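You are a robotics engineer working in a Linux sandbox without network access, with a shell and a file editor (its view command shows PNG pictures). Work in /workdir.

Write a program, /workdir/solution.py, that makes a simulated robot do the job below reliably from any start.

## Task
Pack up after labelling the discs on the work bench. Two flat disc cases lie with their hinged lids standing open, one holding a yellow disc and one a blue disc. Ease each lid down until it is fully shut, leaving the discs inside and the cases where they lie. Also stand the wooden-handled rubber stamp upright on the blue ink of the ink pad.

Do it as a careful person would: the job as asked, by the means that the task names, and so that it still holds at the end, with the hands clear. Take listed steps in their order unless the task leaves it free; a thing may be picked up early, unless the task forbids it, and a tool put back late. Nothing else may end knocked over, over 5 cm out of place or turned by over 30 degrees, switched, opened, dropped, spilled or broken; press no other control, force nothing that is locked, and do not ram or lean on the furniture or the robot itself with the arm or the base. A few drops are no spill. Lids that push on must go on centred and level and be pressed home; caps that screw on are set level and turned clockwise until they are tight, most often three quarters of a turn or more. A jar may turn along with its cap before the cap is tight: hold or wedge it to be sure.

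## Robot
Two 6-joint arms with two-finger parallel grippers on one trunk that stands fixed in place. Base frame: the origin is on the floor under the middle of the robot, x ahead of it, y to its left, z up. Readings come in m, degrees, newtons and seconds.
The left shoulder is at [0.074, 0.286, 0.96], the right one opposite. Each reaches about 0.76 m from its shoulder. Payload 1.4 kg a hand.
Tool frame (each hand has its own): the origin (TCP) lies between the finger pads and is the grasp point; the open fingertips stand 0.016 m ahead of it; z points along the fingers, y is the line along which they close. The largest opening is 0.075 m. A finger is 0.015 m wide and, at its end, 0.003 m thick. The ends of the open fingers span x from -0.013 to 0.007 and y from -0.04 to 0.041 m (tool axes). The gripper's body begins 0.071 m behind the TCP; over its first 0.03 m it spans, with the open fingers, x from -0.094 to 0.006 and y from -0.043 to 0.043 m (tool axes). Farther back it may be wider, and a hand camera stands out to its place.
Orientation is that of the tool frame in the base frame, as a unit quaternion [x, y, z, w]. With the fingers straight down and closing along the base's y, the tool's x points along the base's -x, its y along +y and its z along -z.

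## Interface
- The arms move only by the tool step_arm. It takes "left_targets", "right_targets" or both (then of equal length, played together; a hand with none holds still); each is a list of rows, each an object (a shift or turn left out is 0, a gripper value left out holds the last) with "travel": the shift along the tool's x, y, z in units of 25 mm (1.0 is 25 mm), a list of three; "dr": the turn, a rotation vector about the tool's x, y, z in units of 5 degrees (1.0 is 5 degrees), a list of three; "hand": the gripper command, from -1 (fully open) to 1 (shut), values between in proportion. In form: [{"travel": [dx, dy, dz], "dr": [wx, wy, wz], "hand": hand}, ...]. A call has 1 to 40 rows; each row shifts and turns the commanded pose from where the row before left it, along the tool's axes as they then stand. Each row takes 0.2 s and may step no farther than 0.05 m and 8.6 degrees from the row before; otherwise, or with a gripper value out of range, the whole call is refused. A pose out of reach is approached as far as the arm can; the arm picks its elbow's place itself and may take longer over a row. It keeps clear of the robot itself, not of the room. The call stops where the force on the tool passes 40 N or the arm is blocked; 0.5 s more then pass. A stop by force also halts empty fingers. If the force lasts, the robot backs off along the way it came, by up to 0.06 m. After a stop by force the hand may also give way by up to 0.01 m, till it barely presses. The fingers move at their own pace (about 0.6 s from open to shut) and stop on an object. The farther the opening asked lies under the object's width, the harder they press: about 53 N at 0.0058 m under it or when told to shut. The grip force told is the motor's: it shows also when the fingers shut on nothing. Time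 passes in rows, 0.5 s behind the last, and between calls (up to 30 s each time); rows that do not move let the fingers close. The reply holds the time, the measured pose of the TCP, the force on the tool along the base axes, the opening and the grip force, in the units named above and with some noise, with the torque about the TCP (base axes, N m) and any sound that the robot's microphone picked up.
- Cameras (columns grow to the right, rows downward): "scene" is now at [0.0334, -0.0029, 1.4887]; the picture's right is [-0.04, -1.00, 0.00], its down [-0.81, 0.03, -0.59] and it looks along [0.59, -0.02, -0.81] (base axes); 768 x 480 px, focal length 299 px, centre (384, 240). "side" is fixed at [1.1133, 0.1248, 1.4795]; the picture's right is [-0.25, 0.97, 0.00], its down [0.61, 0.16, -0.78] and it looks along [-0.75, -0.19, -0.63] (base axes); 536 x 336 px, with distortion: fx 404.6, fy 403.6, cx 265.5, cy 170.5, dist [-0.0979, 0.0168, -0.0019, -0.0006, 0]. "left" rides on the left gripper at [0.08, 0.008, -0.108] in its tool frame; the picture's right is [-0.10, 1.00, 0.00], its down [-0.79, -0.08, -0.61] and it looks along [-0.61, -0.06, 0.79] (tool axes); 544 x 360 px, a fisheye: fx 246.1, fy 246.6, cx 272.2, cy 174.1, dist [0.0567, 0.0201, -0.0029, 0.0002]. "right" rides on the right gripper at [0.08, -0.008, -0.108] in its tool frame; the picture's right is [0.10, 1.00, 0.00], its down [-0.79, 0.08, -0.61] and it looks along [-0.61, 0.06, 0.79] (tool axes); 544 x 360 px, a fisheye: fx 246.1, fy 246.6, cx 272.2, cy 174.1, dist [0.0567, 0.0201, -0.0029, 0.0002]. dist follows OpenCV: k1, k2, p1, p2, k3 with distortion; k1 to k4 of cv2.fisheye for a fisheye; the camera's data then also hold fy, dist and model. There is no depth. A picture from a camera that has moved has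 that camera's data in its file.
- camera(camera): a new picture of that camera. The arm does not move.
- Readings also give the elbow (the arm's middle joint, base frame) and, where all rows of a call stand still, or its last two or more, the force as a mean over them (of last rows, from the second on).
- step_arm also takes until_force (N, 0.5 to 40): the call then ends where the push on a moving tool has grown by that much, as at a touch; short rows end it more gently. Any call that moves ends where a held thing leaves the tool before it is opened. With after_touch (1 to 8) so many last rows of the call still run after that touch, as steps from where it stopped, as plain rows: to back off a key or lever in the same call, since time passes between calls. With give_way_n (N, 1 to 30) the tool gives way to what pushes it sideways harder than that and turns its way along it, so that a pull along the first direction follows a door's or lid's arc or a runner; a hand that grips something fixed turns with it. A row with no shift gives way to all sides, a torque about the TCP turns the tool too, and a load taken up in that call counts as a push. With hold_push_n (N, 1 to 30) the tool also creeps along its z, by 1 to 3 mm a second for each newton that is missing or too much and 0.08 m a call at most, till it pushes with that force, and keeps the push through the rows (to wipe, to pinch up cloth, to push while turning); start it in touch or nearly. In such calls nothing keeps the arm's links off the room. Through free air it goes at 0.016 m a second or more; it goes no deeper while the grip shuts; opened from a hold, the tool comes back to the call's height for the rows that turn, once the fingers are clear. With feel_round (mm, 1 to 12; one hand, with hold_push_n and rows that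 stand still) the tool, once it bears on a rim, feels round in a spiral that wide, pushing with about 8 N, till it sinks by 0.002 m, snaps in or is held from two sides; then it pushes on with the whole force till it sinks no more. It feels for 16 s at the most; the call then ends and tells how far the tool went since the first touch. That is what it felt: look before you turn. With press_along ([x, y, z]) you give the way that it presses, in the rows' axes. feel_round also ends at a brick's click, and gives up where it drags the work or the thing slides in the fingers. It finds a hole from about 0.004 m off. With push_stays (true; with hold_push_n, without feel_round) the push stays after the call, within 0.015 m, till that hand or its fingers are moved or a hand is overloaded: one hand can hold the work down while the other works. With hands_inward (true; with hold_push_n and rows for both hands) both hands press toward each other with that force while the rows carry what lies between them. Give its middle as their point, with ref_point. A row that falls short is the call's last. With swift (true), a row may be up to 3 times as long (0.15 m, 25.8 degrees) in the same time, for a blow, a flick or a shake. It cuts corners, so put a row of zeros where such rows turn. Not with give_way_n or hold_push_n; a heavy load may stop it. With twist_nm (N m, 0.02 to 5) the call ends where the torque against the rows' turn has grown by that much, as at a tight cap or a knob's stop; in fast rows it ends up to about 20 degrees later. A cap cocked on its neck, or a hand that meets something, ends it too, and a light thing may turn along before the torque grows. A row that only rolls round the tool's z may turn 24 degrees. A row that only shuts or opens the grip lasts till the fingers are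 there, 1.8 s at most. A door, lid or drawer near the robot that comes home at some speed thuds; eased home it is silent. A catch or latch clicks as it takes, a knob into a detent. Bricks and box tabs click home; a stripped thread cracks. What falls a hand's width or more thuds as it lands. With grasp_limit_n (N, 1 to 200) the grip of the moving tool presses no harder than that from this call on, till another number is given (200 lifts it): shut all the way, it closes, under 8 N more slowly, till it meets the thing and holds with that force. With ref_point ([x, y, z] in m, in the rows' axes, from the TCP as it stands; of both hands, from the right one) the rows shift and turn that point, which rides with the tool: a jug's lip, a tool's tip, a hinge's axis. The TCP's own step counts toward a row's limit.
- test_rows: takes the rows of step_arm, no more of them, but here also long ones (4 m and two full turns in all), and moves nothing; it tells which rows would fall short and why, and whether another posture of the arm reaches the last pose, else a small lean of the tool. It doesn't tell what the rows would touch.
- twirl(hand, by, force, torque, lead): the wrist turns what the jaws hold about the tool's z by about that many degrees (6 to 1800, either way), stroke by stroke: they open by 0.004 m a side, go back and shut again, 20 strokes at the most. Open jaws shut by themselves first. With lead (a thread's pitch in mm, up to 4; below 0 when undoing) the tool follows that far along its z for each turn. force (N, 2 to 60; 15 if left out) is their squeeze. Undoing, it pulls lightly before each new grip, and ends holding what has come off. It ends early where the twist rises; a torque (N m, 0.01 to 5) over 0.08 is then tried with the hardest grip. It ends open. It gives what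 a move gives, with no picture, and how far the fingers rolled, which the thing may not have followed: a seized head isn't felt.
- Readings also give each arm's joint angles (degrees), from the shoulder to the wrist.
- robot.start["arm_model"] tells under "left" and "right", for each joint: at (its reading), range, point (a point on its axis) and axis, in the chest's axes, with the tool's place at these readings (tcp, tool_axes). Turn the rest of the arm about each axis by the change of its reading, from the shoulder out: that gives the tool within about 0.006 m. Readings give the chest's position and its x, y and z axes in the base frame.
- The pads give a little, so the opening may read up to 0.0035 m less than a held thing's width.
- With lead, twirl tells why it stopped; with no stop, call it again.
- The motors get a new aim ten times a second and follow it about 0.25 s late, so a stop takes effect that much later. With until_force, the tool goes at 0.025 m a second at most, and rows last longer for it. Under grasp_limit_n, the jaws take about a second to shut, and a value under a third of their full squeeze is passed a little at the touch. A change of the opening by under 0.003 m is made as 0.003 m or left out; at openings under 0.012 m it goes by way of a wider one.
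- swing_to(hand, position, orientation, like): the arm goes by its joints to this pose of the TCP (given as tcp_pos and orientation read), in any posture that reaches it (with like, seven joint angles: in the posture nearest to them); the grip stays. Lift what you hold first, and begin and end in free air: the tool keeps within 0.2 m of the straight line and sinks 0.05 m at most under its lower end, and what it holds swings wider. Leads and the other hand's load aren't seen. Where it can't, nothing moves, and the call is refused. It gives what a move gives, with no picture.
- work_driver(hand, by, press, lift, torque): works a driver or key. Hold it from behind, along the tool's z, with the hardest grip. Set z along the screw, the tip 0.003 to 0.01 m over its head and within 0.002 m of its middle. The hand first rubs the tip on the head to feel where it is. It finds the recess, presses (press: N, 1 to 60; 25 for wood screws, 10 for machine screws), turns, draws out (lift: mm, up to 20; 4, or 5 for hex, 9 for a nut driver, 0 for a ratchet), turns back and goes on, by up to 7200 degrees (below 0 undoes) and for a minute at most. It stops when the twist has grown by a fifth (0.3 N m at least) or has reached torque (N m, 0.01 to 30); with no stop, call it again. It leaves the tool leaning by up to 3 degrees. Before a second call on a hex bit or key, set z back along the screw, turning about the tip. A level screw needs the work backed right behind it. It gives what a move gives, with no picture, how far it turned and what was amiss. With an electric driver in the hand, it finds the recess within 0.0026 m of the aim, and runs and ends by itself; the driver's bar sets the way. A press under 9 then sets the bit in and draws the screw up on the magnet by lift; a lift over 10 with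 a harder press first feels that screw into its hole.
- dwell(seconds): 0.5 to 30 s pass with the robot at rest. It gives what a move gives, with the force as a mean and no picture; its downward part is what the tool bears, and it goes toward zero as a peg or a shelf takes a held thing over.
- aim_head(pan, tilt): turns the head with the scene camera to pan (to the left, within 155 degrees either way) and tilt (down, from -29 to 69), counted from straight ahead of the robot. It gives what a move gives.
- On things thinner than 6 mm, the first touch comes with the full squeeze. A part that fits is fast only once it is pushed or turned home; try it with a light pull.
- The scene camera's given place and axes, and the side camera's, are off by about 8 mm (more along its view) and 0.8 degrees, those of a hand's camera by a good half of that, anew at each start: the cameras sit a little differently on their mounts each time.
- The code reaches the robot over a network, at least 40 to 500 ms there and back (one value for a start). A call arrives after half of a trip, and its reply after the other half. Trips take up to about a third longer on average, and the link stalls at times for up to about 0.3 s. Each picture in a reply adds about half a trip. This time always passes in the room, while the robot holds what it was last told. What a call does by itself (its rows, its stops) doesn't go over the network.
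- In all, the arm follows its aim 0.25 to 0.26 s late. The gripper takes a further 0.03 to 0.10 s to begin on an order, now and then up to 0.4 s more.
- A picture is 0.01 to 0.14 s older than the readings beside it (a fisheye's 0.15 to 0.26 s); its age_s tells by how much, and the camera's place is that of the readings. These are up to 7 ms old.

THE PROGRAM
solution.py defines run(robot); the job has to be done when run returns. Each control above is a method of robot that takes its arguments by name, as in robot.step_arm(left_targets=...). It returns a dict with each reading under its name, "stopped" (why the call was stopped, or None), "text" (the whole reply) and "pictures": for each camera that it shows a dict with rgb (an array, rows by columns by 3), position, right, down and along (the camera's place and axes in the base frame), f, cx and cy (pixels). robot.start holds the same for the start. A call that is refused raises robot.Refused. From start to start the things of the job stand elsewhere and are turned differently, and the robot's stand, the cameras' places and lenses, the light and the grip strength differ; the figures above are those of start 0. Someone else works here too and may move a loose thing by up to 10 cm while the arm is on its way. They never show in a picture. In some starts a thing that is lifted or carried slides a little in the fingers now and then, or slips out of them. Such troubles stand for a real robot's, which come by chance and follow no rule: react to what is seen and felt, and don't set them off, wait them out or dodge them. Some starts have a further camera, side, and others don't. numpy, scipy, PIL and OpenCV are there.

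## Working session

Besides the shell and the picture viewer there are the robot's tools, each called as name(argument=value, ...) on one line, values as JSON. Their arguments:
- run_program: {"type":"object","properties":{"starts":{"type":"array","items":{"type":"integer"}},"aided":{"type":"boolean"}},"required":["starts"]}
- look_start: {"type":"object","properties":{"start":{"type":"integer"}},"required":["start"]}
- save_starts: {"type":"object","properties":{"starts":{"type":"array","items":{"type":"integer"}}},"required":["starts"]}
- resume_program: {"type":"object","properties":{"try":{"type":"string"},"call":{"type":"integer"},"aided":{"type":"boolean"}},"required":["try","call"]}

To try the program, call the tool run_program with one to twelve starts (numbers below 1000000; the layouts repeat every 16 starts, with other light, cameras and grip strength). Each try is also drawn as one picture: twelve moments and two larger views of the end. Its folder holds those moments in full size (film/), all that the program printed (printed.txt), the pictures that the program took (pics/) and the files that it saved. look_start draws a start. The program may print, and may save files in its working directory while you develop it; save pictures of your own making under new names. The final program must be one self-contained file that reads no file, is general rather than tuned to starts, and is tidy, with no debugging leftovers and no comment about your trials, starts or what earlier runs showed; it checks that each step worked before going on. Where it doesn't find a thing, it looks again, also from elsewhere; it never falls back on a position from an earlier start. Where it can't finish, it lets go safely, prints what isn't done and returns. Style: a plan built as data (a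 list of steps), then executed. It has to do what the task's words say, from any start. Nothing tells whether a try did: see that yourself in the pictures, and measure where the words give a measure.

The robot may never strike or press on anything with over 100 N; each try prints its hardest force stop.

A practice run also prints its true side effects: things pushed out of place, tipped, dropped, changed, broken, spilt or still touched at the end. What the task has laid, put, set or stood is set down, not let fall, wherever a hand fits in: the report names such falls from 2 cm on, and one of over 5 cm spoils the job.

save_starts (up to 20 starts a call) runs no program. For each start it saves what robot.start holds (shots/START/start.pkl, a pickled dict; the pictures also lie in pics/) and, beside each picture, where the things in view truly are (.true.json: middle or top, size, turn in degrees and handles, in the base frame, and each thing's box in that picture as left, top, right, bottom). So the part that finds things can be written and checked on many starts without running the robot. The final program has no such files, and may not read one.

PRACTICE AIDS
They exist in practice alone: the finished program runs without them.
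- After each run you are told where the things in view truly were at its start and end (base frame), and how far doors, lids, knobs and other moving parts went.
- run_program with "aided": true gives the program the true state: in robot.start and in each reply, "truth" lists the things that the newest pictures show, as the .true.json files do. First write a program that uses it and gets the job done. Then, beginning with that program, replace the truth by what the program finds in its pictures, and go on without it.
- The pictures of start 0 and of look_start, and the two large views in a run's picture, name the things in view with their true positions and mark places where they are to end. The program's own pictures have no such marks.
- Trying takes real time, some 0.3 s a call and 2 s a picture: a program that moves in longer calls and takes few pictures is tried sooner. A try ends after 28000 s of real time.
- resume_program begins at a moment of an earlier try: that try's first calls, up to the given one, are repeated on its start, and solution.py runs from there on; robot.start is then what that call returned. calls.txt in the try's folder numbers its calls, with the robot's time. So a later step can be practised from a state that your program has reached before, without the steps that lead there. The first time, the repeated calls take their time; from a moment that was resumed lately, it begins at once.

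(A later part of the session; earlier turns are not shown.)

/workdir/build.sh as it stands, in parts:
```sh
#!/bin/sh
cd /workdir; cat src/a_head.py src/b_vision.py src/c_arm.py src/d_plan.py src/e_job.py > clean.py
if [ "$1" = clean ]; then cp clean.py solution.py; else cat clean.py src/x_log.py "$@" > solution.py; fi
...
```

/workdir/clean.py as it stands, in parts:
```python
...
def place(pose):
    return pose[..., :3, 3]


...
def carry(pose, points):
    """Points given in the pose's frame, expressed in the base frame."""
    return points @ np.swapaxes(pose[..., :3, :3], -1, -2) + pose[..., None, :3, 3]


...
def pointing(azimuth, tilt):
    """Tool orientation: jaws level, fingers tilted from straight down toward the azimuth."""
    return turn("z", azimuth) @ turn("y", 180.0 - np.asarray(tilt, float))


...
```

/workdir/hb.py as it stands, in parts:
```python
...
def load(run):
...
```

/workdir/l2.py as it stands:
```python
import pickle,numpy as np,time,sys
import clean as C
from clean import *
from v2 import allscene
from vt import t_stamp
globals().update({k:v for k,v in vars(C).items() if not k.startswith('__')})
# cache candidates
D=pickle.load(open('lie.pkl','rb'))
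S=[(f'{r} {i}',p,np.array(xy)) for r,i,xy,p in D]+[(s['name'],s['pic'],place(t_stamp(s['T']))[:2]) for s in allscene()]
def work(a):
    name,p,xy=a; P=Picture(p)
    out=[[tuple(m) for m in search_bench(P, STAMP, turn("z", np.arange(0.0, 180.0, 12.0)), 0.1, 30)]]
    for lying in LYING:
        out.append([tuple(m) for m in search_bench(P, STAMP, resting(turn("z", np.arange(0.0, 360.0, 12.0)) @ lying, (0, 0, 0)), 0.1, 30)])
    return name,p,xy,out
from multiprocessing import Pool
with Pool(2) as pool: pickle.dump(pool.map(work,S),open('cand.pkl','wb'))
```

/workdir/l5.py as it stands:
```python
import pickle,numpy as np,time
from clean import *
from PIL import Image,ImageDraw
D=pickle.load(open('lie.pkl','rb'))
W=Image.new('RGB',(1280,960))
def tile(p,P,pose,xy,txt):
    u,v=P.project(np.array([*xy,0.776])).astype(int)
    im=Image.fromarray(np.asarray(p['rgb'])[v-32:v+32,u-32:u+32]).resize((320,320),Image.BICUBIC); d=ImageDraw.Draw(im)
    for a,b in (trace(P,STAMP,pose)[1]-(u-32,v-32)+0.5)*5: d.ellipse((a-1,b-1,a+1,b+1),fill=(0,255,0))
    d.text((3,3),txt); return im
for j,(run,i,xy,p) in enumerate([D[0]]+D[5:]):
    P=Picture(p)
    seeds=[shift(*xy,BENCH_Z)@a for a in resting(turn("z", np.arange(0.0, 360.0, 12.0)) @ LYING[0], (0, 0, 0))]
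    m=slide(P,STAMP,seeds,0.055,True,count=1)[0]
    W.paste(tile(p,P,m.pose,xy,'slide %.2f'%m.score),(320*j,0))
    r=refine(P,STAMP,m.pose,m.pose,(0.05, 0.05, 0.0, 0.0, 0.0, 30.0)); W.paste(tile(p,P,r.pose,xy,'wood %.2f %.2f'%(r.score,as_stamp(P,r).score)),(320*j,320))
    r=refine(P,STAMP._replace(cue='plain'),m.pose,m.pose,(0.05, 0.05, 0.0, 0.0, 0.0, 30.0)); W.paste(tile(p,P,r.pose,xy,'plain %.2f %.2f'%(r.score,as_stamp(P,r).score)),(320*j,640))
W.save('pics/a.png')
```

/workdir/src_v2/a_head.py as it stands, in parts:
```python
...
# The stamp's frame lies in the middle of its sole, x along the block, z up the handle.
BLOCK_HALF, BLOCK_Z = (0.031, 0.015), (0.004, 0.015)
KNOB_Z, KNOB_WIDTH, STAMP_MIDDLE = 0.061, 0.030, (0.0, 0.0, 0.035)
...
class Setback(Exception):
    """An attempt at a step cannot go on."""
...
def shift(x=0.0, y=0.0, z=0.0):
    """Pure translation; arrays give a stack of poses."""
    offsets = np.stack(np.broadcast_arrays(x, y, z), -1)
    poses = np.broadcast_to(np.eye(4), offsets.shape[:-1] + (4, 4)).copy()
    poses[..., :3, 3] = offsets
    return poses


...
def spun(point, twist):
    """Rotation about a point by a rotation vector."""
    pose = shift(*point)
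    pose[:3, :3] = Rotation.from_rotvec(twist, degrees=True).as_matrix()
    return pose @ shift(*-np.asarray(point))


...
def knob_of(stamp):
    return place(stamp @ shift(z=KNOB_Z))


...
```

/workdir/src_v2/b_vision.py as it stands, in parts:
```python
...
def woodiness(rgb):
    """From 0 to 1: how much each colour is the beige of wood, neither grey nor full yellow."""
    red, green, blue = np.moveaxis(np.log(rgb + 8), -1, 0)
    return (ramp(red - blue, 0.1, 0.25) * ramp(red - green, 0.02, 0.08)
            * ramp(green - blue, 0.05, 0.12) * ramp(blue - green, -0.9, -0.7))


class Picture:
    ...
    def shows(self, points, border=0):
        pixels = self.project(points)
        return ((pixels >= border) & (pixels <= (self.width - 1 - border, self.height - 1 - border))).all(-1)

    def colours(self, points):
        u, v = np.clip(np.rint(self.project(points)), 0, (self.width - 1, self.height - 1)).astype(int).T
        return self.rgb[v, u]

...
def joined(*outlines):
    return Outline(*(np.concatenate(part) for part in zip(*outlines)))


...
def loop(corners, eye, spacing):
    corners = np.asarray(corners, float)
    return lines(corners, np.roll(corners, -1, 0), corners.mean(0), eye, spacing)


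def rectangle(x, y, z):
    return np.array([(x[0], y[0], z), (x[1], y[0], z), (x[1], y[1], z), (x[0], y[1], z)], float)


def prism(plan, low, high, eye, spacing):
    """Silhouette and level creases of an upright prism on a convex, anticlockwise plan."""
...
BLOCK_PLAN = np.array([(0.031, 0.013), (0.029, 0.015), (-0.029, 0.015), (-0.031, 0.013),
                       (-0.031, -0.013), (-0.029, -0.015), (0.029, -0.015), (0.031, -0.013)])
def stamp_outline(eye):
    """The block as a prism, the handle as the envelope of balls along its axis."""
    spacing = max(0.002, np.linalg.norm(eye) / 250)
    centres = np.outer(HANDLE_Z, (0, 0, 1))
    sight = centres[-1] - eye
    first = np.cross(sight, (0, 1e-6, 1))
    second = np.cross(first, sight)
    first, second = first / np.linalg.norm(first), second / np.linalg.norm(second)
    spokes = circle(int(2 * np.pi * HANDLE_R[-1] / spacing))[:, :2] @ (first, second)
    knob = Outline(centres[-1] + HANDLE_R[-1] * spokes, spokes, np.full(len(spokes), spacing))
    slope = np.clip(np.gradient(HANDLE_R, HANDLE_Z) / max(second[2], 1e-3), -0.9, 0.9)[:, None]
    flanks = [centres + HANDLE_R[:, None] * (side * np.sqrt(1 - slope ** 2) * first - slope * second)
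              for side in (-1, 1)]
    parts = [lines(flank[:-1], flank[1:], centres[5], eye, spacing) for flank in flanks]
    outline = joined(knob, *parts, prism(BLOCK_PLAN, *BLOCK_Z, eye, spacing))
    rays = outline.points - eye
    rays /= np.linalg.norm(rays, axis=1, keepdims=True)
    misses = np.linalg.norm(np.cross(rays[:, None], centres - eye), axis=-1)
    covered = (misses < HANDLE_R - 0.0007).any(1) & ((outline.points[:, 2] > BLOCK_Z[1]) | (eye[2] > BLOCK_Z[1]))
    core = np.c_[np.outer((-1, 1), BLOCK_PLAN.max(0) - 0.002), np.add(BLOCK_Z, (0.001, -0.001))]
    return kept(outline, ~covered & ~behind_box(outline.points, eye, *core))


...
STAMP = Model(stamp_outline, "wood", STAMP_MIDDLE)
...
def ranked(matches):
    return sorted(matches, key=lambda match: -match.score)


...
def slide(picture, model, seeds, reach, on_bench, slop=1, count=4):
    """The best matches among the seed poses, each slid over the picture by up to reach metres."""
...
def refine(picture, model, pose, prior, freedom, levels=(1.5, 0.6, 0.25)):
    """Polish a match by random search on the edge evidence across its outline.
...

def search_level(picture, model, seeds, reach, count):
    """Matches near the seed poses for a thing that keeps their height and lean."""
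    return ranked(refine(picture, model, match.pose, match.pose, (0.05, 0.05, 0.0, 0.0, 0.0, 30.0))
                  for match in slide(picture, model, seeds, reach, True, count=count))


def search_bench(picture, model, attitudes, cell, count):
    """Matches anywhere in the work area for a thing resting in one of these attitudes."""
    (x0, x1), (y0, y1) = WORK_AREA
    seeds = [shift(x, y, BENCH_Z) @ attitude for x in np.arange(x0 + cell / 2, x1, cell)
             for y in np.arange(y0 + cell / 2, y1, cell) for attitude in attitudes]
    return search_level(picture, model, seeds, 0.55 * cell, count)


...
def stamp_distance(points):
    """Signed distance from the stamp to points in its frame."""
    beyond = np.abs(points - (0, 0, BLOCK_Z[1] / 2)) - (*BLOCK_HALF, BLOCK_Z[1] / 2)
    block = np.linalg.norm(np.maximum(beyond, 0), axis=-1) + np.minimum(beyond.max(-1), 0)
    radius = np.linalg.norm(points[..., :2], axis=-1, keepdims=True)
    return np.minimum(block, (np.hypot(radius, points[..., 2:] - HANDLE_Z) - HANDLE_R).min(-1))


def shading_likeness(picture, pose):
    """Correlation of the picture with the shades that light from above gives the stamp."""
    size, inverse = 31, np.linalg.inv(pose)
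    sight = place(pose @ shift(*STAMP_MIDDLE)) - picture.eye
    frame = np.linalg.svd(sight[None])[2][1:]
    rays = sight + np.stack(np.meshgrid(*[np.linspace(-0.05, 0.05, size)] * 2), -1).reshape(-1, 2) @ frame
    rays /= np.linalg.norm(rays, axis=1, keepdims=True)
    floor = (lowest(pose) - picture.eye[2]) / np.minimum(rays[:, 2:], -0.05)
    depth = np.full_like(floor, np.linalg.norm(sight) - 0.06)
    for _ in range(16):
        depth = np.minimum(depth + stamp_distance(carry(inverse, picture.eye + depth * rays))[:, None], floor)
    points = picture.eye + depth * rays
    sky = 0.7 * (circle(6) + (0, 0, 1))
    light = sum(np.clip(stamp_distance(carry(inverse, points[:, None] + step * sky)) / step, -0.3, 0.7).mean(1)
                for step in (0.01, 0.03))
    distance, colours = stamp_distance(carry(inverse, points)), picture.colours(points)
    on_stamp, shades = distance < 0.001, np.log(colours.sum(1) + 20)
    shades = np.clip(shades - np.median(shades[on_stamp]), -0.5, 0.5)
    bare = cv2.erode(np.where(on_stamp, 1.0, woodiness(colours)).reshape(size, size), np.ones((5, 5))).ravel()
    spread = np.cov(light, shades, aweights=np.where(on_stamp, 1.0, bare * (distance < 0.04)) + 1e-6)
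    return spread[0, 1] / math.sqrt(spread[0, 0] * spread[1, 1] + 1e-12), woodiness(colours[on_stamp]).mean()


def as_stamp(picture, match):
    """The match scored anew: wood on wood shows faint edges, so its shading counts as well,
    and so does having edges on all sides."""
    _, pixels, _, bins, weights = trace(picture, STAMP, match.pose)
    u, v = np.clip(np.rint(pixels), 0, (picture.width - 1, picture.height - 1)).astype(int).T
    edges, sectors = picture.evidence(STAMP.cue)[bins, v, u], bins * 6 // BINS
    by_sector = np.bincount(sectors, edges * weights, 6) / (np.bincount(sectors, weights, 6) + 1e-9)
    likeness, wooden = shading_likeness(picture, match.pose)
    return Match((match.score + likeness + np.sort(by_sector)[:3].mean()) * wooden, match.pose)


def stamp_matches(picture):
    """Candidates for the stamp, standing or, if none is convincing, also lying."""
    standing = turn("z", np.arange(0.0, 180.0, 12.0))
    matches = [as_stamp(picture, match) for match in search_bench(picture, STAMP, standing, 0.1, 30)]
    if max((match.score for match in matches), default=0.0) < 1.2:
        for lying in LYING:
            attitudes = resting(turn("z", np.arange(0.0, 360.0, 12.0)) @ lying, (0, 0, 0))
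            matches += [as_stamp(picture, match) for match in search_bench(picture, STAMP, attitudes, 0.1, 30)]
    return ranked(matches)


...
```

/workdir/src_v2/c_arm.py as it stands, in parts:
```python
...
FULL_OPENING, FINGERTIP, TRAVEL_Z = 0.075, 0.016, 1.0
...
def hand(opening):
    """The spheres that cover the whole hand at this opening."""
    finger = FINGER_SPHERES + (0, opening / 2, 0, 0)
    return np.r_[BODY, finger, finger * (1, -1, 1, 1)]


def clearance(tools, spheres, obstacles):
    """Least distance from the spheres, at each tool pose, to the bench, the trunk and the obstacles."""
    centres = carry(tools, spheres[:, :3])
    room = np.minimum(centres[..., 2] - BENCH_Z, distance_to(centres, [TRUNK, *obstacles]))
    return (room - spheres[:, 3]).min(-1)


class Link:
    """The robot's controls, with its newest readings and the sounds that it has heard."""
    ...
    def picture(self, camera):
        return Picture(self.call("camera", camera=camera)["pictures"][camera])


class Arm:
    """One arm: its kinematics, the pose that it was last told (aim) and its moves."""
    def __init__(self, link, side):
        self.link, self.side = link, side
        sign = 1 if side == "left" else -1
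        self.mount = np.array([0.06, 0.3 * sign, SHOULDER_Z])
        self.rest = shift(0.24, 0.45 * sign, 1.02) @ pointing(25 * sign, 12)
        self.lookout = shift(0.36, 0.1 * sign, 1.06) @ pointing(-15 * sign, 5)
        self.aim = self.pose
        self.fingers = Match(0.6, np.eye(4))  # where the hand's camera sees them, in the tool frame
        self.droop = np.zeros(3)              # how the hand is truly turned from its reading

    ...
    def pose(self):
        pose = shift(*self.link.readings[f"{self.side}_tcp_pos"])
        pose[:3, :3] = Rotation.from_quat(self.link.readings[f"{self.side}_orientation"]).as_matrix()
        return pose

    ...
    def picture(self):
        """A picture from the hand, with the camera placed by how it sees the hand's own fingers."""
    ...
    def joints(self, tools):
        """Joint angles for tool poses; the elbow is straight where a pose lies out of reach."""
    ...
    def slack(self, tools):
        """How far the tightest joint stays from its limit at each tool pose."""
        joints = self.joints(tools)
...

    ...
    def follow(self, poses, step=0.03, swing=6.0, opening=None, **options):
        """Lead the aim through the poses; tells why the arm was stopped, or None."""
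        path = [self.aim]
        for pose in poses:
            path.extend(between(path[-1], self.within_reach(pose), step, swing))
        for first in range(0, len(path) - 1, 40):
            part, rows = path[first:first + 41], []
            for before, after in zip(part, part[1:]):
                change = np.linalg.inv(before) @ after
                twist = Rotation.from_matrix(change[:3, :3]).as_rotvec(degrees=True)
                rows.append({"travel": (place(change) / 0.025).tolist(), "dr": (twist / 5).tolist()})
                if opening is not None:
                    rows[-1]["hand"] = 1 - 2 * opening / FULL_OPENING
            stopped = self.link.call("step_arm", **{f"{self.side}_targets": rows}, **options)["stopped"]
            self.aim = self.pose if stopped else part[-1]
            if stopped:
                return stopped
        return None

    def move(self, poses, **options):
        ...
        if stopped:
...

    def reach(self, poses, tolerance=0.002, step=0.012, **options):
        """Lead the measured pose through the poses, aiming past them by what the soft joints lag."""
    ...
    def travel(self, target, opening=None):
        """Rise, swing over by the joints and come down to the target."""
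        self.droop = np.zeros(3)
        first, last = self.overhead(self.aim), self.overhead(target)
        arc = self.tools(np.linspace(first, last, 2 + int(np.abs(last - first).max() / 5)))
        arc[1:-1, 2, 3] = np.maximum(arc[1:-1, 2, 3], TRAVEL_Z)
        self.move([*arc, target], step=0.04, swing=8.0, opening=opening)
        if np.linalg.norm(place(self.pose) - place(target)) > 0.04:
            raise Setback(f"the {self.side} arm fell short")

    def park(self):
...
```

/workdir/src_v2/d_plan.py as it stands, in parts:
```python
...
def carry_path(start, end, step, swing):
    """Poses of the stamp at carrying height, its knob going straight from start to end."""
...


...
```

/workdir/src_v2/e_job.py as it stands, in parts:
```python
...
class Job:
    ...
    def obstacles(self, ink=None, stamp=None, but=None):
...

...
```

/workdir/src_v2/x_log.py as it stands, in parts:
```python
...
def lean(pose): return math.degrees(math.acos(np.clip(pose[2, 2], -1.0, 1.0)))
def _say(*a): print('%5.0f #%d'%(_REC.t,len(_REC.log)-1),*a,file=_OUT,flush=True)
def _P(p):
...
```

```bash
cd /workdir; python3 - <<'E'
import re
p='src/b_vision.py'; s=open(p).read()
s=s.replace('''    """The block as a prism, the handle as the envelope of balls along its axis."""''','''    """The block as a prism, the handle as the envelope of balls along its axis, the sole if it shows."""''')
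s=s.replace('''    outline = joined(knob, *parts, prism(BLOCK_PLAN, *BLOCK_Z, eye, spacing))
''','''    if eye[2] < 0.2 * np.linalg.norm(eye):
        parts.append(loop(rectangle(*np.outer(SOLE_HALF, (-1, 1)), 0), eye, spacing))
    outline = joined(knob, *parts, prism(BLOCK_PLAN, *BLOCK_Z, eye, spacing))
''')
s=s.replace('''    core = np.c_[np.outer((-1, 1), BLOCK_PLAN.max(0) - 0.002), np.add(BLOCK_Z, (0.001, -0.001))]
''','''    core = np.c_[np.outer((-1, 1), np.subtract(BLOCK_HALF, 0.002)), (0.001, BLOCK_Z[1] - 0.001)]
''')
s=s.replace('''def search_level(picture, model, seeds, reach, count):
    """Matches near the seed poses for a thing that keeps their height and lean."""
    return ranked(refine(picture, model, match.pose, match.pose, (0.05, 0.05, 0.0, 0.0, 0.0, 30.0))
                  for match in slide(picture, model, seeds, reach, True, count=count))


def search_bench(picture, model, attitudes, cell, count):''','''def search_level(picture, model, seeds, reach, count, finer=None):
    """Matches near the seed poses for a thing that keeps their height and lean."""
    return ranked(refine(picture, finer or model, match.pose, match.pose, (0.05, 0.05, 0.0, 0.0, 0.0, 30.0))
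                  for match in slide(picture, model, seeds, reach, True, count=count))


def search_bench(picture, model, attitudes, cell, count, finer=None):''')
s=s.replace("return search_level(picture, model, seeds, 0.55 * cell, count)","return search_level(picture, model, seeds, 0.55 * cell, count, finer)")
open(p,'w').write(s)
p='src/a_head.py'; s=open(p).read()
s=s.replace("BLOCK_HALF, BLOCK_Z = (0.031, 0.015), (0.004, 0.015)","BLOCK_HALF, BLOCK_Z, SOLE_HALF = (0.031, 0.015), (0.004, 0.015), (0.0295, 0.0135)")
open(p,'w').write(s)
E
./build.sh clean; python3 l5.py
cat > src/x_drop.py <<'E'

# ==== development: let the stamp go on the way, to practise the recovery
_deliver=deliver; _DROPS=[1]
def deliver(job,load,target,ink,to_hand,patience=3):
    if not _DROPS[0]: return _deliver(job,load,target,ink,to_hand,patience)
    _DROPS[0]-=1
    rng=np.random.default_rng(int(abs(job.link.robot.start['left_tcp_pos'][0]*1e4)+abs(job.link.robot.start['right_tcp_pos'][1]*1e6)))
    path=shift(z=load.sag)@carry_path(load.pose,to_hand@target,0.008,3.0)
    path=path[:max(1,int(len(path)*rng.uniform(0,0.95)))]
    load.arm.reach(path@load.grasp,tolerance=0.008)
    ang=rng.choice([-1,1])*rng.uniform(22,30); ax=load.pose[:3,0]
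    opts=[shift(z=0.012)@spun(knob_of(load.pose),ax*a)@load.arm.aim for a in (ang,-ang)]
    t=max(opts,key=lambda t:min(load.arm.slack(t),15)+min(clearance(t,hand(0.075),job.obstacles(ink)),0.03)*1000)
    load.arm.move([t],step=0.01,swing=5.0)
    load.arm.follow([load.arm.aim]*4,opening=FULL_OPENING)
    _say('DROPPED',_P(load.pose))
    raise Setback('dropped for practice')
E

```

```text
1296 solution.py
```

View /workdir/pics/a.png

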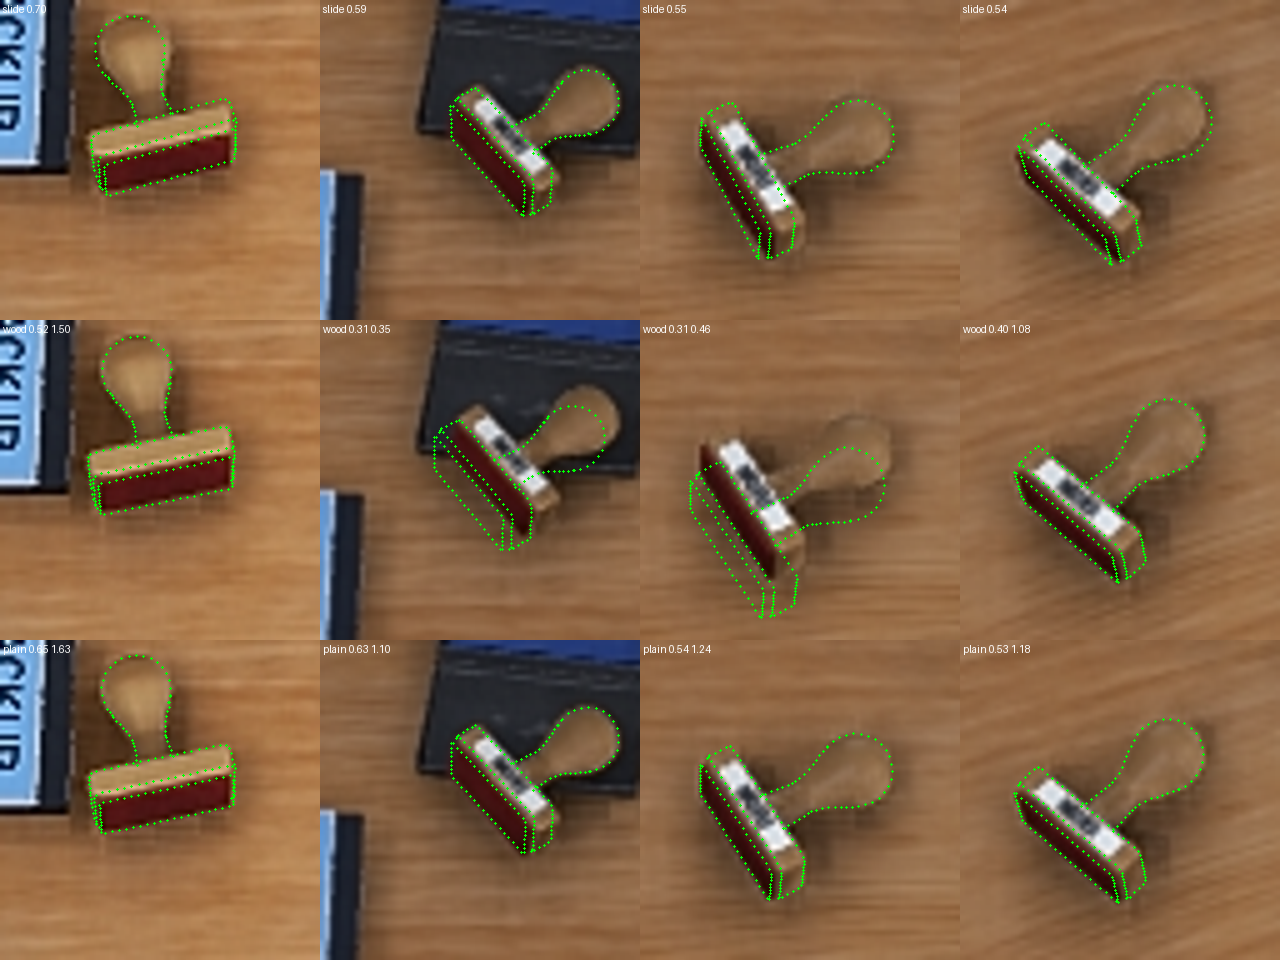

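```bash
cd /workdir; python3 - <<'E'
p='src/b_vision.py'; s=open(p).read()
old=s[s.index("    distance, colours = stamp_distance(carry(inverse, points)), picture.colours(points)"):s.index("def as_stamp")]
new='''    local, colours = carry(inverse, points), picture.colours(points)
    distance, wood, shades = stamp_distance(local), woodiness(colours), np.log(colours.sum(1) + 20)
    trim = (distance < 0.001) & ((local[:, 2] < BLOCK_Z[0] + 0.001) | (local[:, 2] < BLOCK_Z[1] - 0.0005)
                                 & (np.abs(local[:, 1]) > BLOCK_HALF[1] - 0.002))
    body = (distance < 0.001) & ~trim
    bare = cv2.erode(np.where(body | trim, 1.0, wood).reshape(size, size), np.ones((5, 5))).ravel()
    spread = np.cov(light, np.clip(shades - np.median(shades[body]), -0.5, 0.5),
                    aweights=np.select([body, trim], [1.0, wood], bare * (distance < 0.04)) + 1e-6)
    return spread[0, 1] / math.sqrt(spread[0, 0] * spread[1, 1] + 1e-12), wood[body].mean()


'''
s=s.replace(old,new)
s=s.replace('''    """Correlation of the picture with the shades that light from above gives the stamp."""''','''    """Correlation of the picture with the shades that light from above gives the stamp, and how
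    wooden it looks. Its trim may have other colours: the sole is red, and one side bears a label."""''')
s=s.replace('''            matches += [as_stamp(picture, match) for match in search_bench(picture, STAMP, attitudes, 0.1, 30)]''','''            matches += [as_stamp(picture, match)
                        for match in search_bench(picture, STAMP, attitudes, 0.1, 20, STAMP._replace(cue="plain"))]''')
open(p,'w').write(s)
p='src/c_arm.py'; s=open(p).read()
s=s.replace('''        if np.linalg.norm(place(self.pose) - place(target)) > 0.04:
            raise Setback(f"the {self.side} arm fell short")
''','')
s=s.replace('''            self.aim = self.pose if stopped else part[-1]
''','''            if not stopped and np.linalg.norm(place(self.pose) - place(part[-1])) > 0.045:
                stopped = "it fell short"
            self.aim = self.pose if stopped else part[-1]
''')
open(p,'w').write(s)
E
./build.sh clean; python3 - <<'E'
from clean import *
import pickle
class R: start=pickle.load(open('shots/0/start.pkl','rb'))
a=Arm(Link(R),'left'); np.set_printoptions(precision=1,suppress=True)
print(a.joints(a.rest),a.slack(a.rest)); print(a.joints(a.lookout),a.slack(a.lookout))
for x,y,z,az,t in [(0.36,0.1,1.0,-15,15),(0.36,0.12,1.02,-20,20),(0.34,0.12,1.04,-20,25),(0.32,0.15,1.05,-25,28)]:
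    p=shift(x,y,z)@pointing(az,t); print(a.joints(p),a.slack(p),'cam looks',p[:3,:3]@np.array([-0.61,-0.06,0.79])*10,100*place(p@shift(0.08,0,-0.108)))
E
sed -i 's/\*\*options)\["stopped"\]/**options)["stopped"]/' src/c_arm.py; grep -n "hindered\|follow(" src/*.py | grep -v "x_\|e_aided\|e_exp"
```

```text
1301 solution.py
[ 39.3  -8.9 102.8  74.5  -2.9  14. ] 13.541023370602346
[-32.3  32.   43.5  99.7   1.5 -17.2] -11.659651539828019
[-33.7  15.7  81.4  68.7   4.8 -18.1] 19.32796085222145 cam looks [ 7.5 -2.6 -6.1] [ 25.8  12.7 108.4]
[-31.5   8.9  85.8  65.7   3.9 -10.8] 22.28545831679449 cam looks [ 7.7 -3.4 -5.3] [ 25.5  15.8 109.4]
[-34.    1.4  90.4  63.9   5.9 -12.7] 24.08173767825835 cam looks [ 8.1 -3.6 -4.6] [ 22.9  16.  110.4]
[-30.7  -8.3  97.9  62.4   2.7  -5.1] 25.555228174825487 cam looks [ 8.  -4.4 -4.1] [ 21.   20.1 110.8]
src/c_arm.py:87:    def hindered(self):
src/c_arm.py:143:    def follow(self, poses, step=0.03, swing=6.0, opening=None, **options):
src/c_arm.py:165:        stopped = self.follow(poses, **options)
src/c_arm.py:175:            if self.hindered or np.linalg.norm(place(poses[-1]) - place(self.pose)) < tolerance:
src/c_arm.py:189:            if self.follow([shift(z=-0.003) @ self.aim] * 2):
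src/e_job.py:62:                arm.follow([backed_off(arm.pose, STAND_OFF)], step=0.012)
src/e_job.py:130:        if arm.hindered:
```

```bash
cd /workdir; cp src_v2/c_arm.py src/c_arm.py; python3 - <<'E'
p='src/c_arm.py'; s=open(p).read()
s=s.replace('''        if np.linalg.norm(place(self.pose) - place(target)) > 0.04:
''','''        if np.linalg.norm(place(self.pose) - place(target)) > 0.04:
            self.aim = self.pose
''')
s=s.replace("shift(0.36, 0.1 * sign, 1.06) @ pointing(-15 * sign, 5)","shift(0.36, 0.1 * sign, 1.0) @ pointing(-15 * sign, 10)")
open(p,'w').write(s)
E
./build.sh src/x_drop.py; python3 - <<'E'
from clean import *
import pickle
class R: start=pickle.load(open('shots/0/start.pkl','rb'))
a=Arm(Link(R),'left'); print(a.joints(a.lookout),a.slack(a.lookout))
E
sed -i 's/0.1, 30)\])$/0.1, 20, STAMP._replace(cue="plain"))])/' l2.py; grep -n "search_bench" l2.py; OMP_NUM_THREADS=1 timeout 500 python3 l2.py && OMP_NUM_THREADS=1 python3 l3.py && python3 l4.py | tail -24
```

```text
1374 solution.py
[-32.97854345  20.5323851   74.82118827  75.12554354   3.07243369
 -17.7226192 ] 12.874456459504017
12:    out=[[tuple(m) for m in search_bench(P, STAMP, turn("z", np.arange(0.0, 180.0, 12.0)), 0.1, 30)]]
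14:        out.append([tuple(m) for m in search_bench(P, STAMP, resting(turn("z", np.arange(0.0, 360.0, 12.0)) @ lying, (0, 0, 0)), 0.1, 20, STAMP._replace(cue="plain"))])
s129 true 1.16 [0.43 0.4  0.34 0.99] wrong kind 1.10 false standing 0.78 lying 1.06 2 [0.38 0.51 0.18 1.  ] [0.55 0.02 0.79]
s132 true 0.95 [0.31 0.54 0.11 1.  ] wrong kind 0.82 false standing 0.81 lying 0.86 2 [0.35 0.5  0.11 0.91] [0.69 0.03 0.79]
s138 true 1.48 [0.43 0.78 0.28 1.  ] wrong kind 1.10 false standing 0.73 lying 0.97 1 [0.31 0.62 0.05 1.  ] [0.25 0.19 0.77]
_start2 true 1.19 [0.39 0.47 0.34 0.99] wrong kind 1.03 false standing 0.99 lying 0.78 1 [0.35 0.38 0.05 1.  ] [ 0.3  -0.31  0.78]
standing true [0.74 1.2  1.46] false standing [0.76 0.91 1.05] false lying [0.76 0.94 1.06]
014_start25 52 true 1.84 [0.65 0.72 0.47 1.  ] wrong kind 0.93 false standing 0.68 lying 0.80 2 [0.38 0.28 0.14 1.  ] [0.81 0.12 0.79]
016_start25 84 true 1.68 [0.57 0.66 0.45 1.  ] wrong kind 0.97 false standing 0.67 lying 0.81 2 [0.37 0.27 0.16 1.  ] [0.81 0.12 0.79]
018_start38 58 true 1.55 [0.47 0.83 0.25 1.  ] wrong kind 1.01 false standing 0.72 lying 0.66 1 [0.5  0.22 0.03 0.88] [0.58 0.07 0.78]
018_start38 254 true 1.73 [0.55 0.81 0.4  0.98] wrong kind 0.91 false standing 0.73 lying 0.13 1 [ 0.35 -0.19  0.15  0.42] [ 0.48 -0.26  0.77]
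022_start4 4 true 1.86 [0.65 0.72 0.49 1.  ] wrong kind 1.01 false standing 0.71 lying 0.86 1 [0.52 0.39 0.02 0.91] [0.51 0.06 0.77]
022_start4 29 true 1.52 [0.63 0.59 0.32 0.99] wrong kind 0.92 false standing 0.70 lying 0.74 2 [0.41 0.2  0.13 1.  ] [0.82 0.11 0.79]
022_start4 99 true 1.59 [0.54 0.73 0.33 1.  ] wrong kind 0.90 false standing 0.68 lying 0.84 1 [0.5  0.38 0.02 0.93] [0.51 0.06 0.77]
022_start4 110 true 1.51 [0.53 0.7  0.29 0.99] wrong kind 0.82 false standing 0.56 lying 0.86 2 [0.34 0.25 0.27 1.  ] [0.77 0.1  0.79]
s2 true 1.22 [0.4  0.47 0.35 1.  ] wrong kind 0.84 false standing 0.65 lying 0.74 1 [0.31 0.39 0.04 1.  ] [ 0.3  -0.32  0.77]
s8 true 1.60 [0.49 0.72 0.39 1.  ] wrong kind 0.74 false standing 0.84 lying 1.04 2 [0.32 0.56 0.17 1.  ] [0.55 0.03 0.79]
s101 true 0.83 [0.3  0.42 0.14 0.97] wrong kind 0.89 false standing 0.59 lying 0.65 2 [0.25 0.32 0.1  0.97] [ 0.54 -0.29  0.79]
s106 true 1.19 [0.38 0.63 0.27 0.93] wrong kind 0.90 false standing 0.57 lying 0.67 1 [0.28 0.37 0.03 1.  ] [ 0.26 -0.06  0.78]
s108 true 0.73 [0.27 0.37 0.15 0.93] wrong kind 0.62 false standing 0.73 lying 0.98 1 [0.34 0.64 0.04 0.96] [0.25 0.23 0.77]
s123 true 1.17 [0.39 0.46 0.32 1.  ] wrong kind 0.84 false standing 0.44 lying 0.65 1 [0.31 0.25 0.08 1.  ] [0.48 0.09 0.77]
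s125 true 1.24 [0.42 0.69 0.14 0.99] wrong kind 1.05 false standing 0.65 lying 0.67 2 [0.4  0.28 0.15 0.81] [0.28 0.23 0.79]
s129 true 1.16 [0.42 0.42 0.34 0.98] wrong kind 1.11 false standing 0.74 lying 1.07 2 [0.38 0.51 0.18 1.  ] [0.55 0.02 0.79]
s132 true 0.95 [0.31 0.54 0.11 0.99] wrong kind 0.81 false standing 0.78 lying 0.95 2 [0.35 0.52 0.11 0.98] [0.69 0.03 0.79]
_start2 true 1.20 [0.39 0.47 0.34 1.  ] wrong kind 1.02 false standing 0.98 lying 0.91 2 [0.32 0.65 0.07 0.88] [0.51 0.04 0.79]
standing true [0.73 1.21 1.48] false standing [0.72 0.84 1.07] false lying [0.79 0.95 1.07]
```

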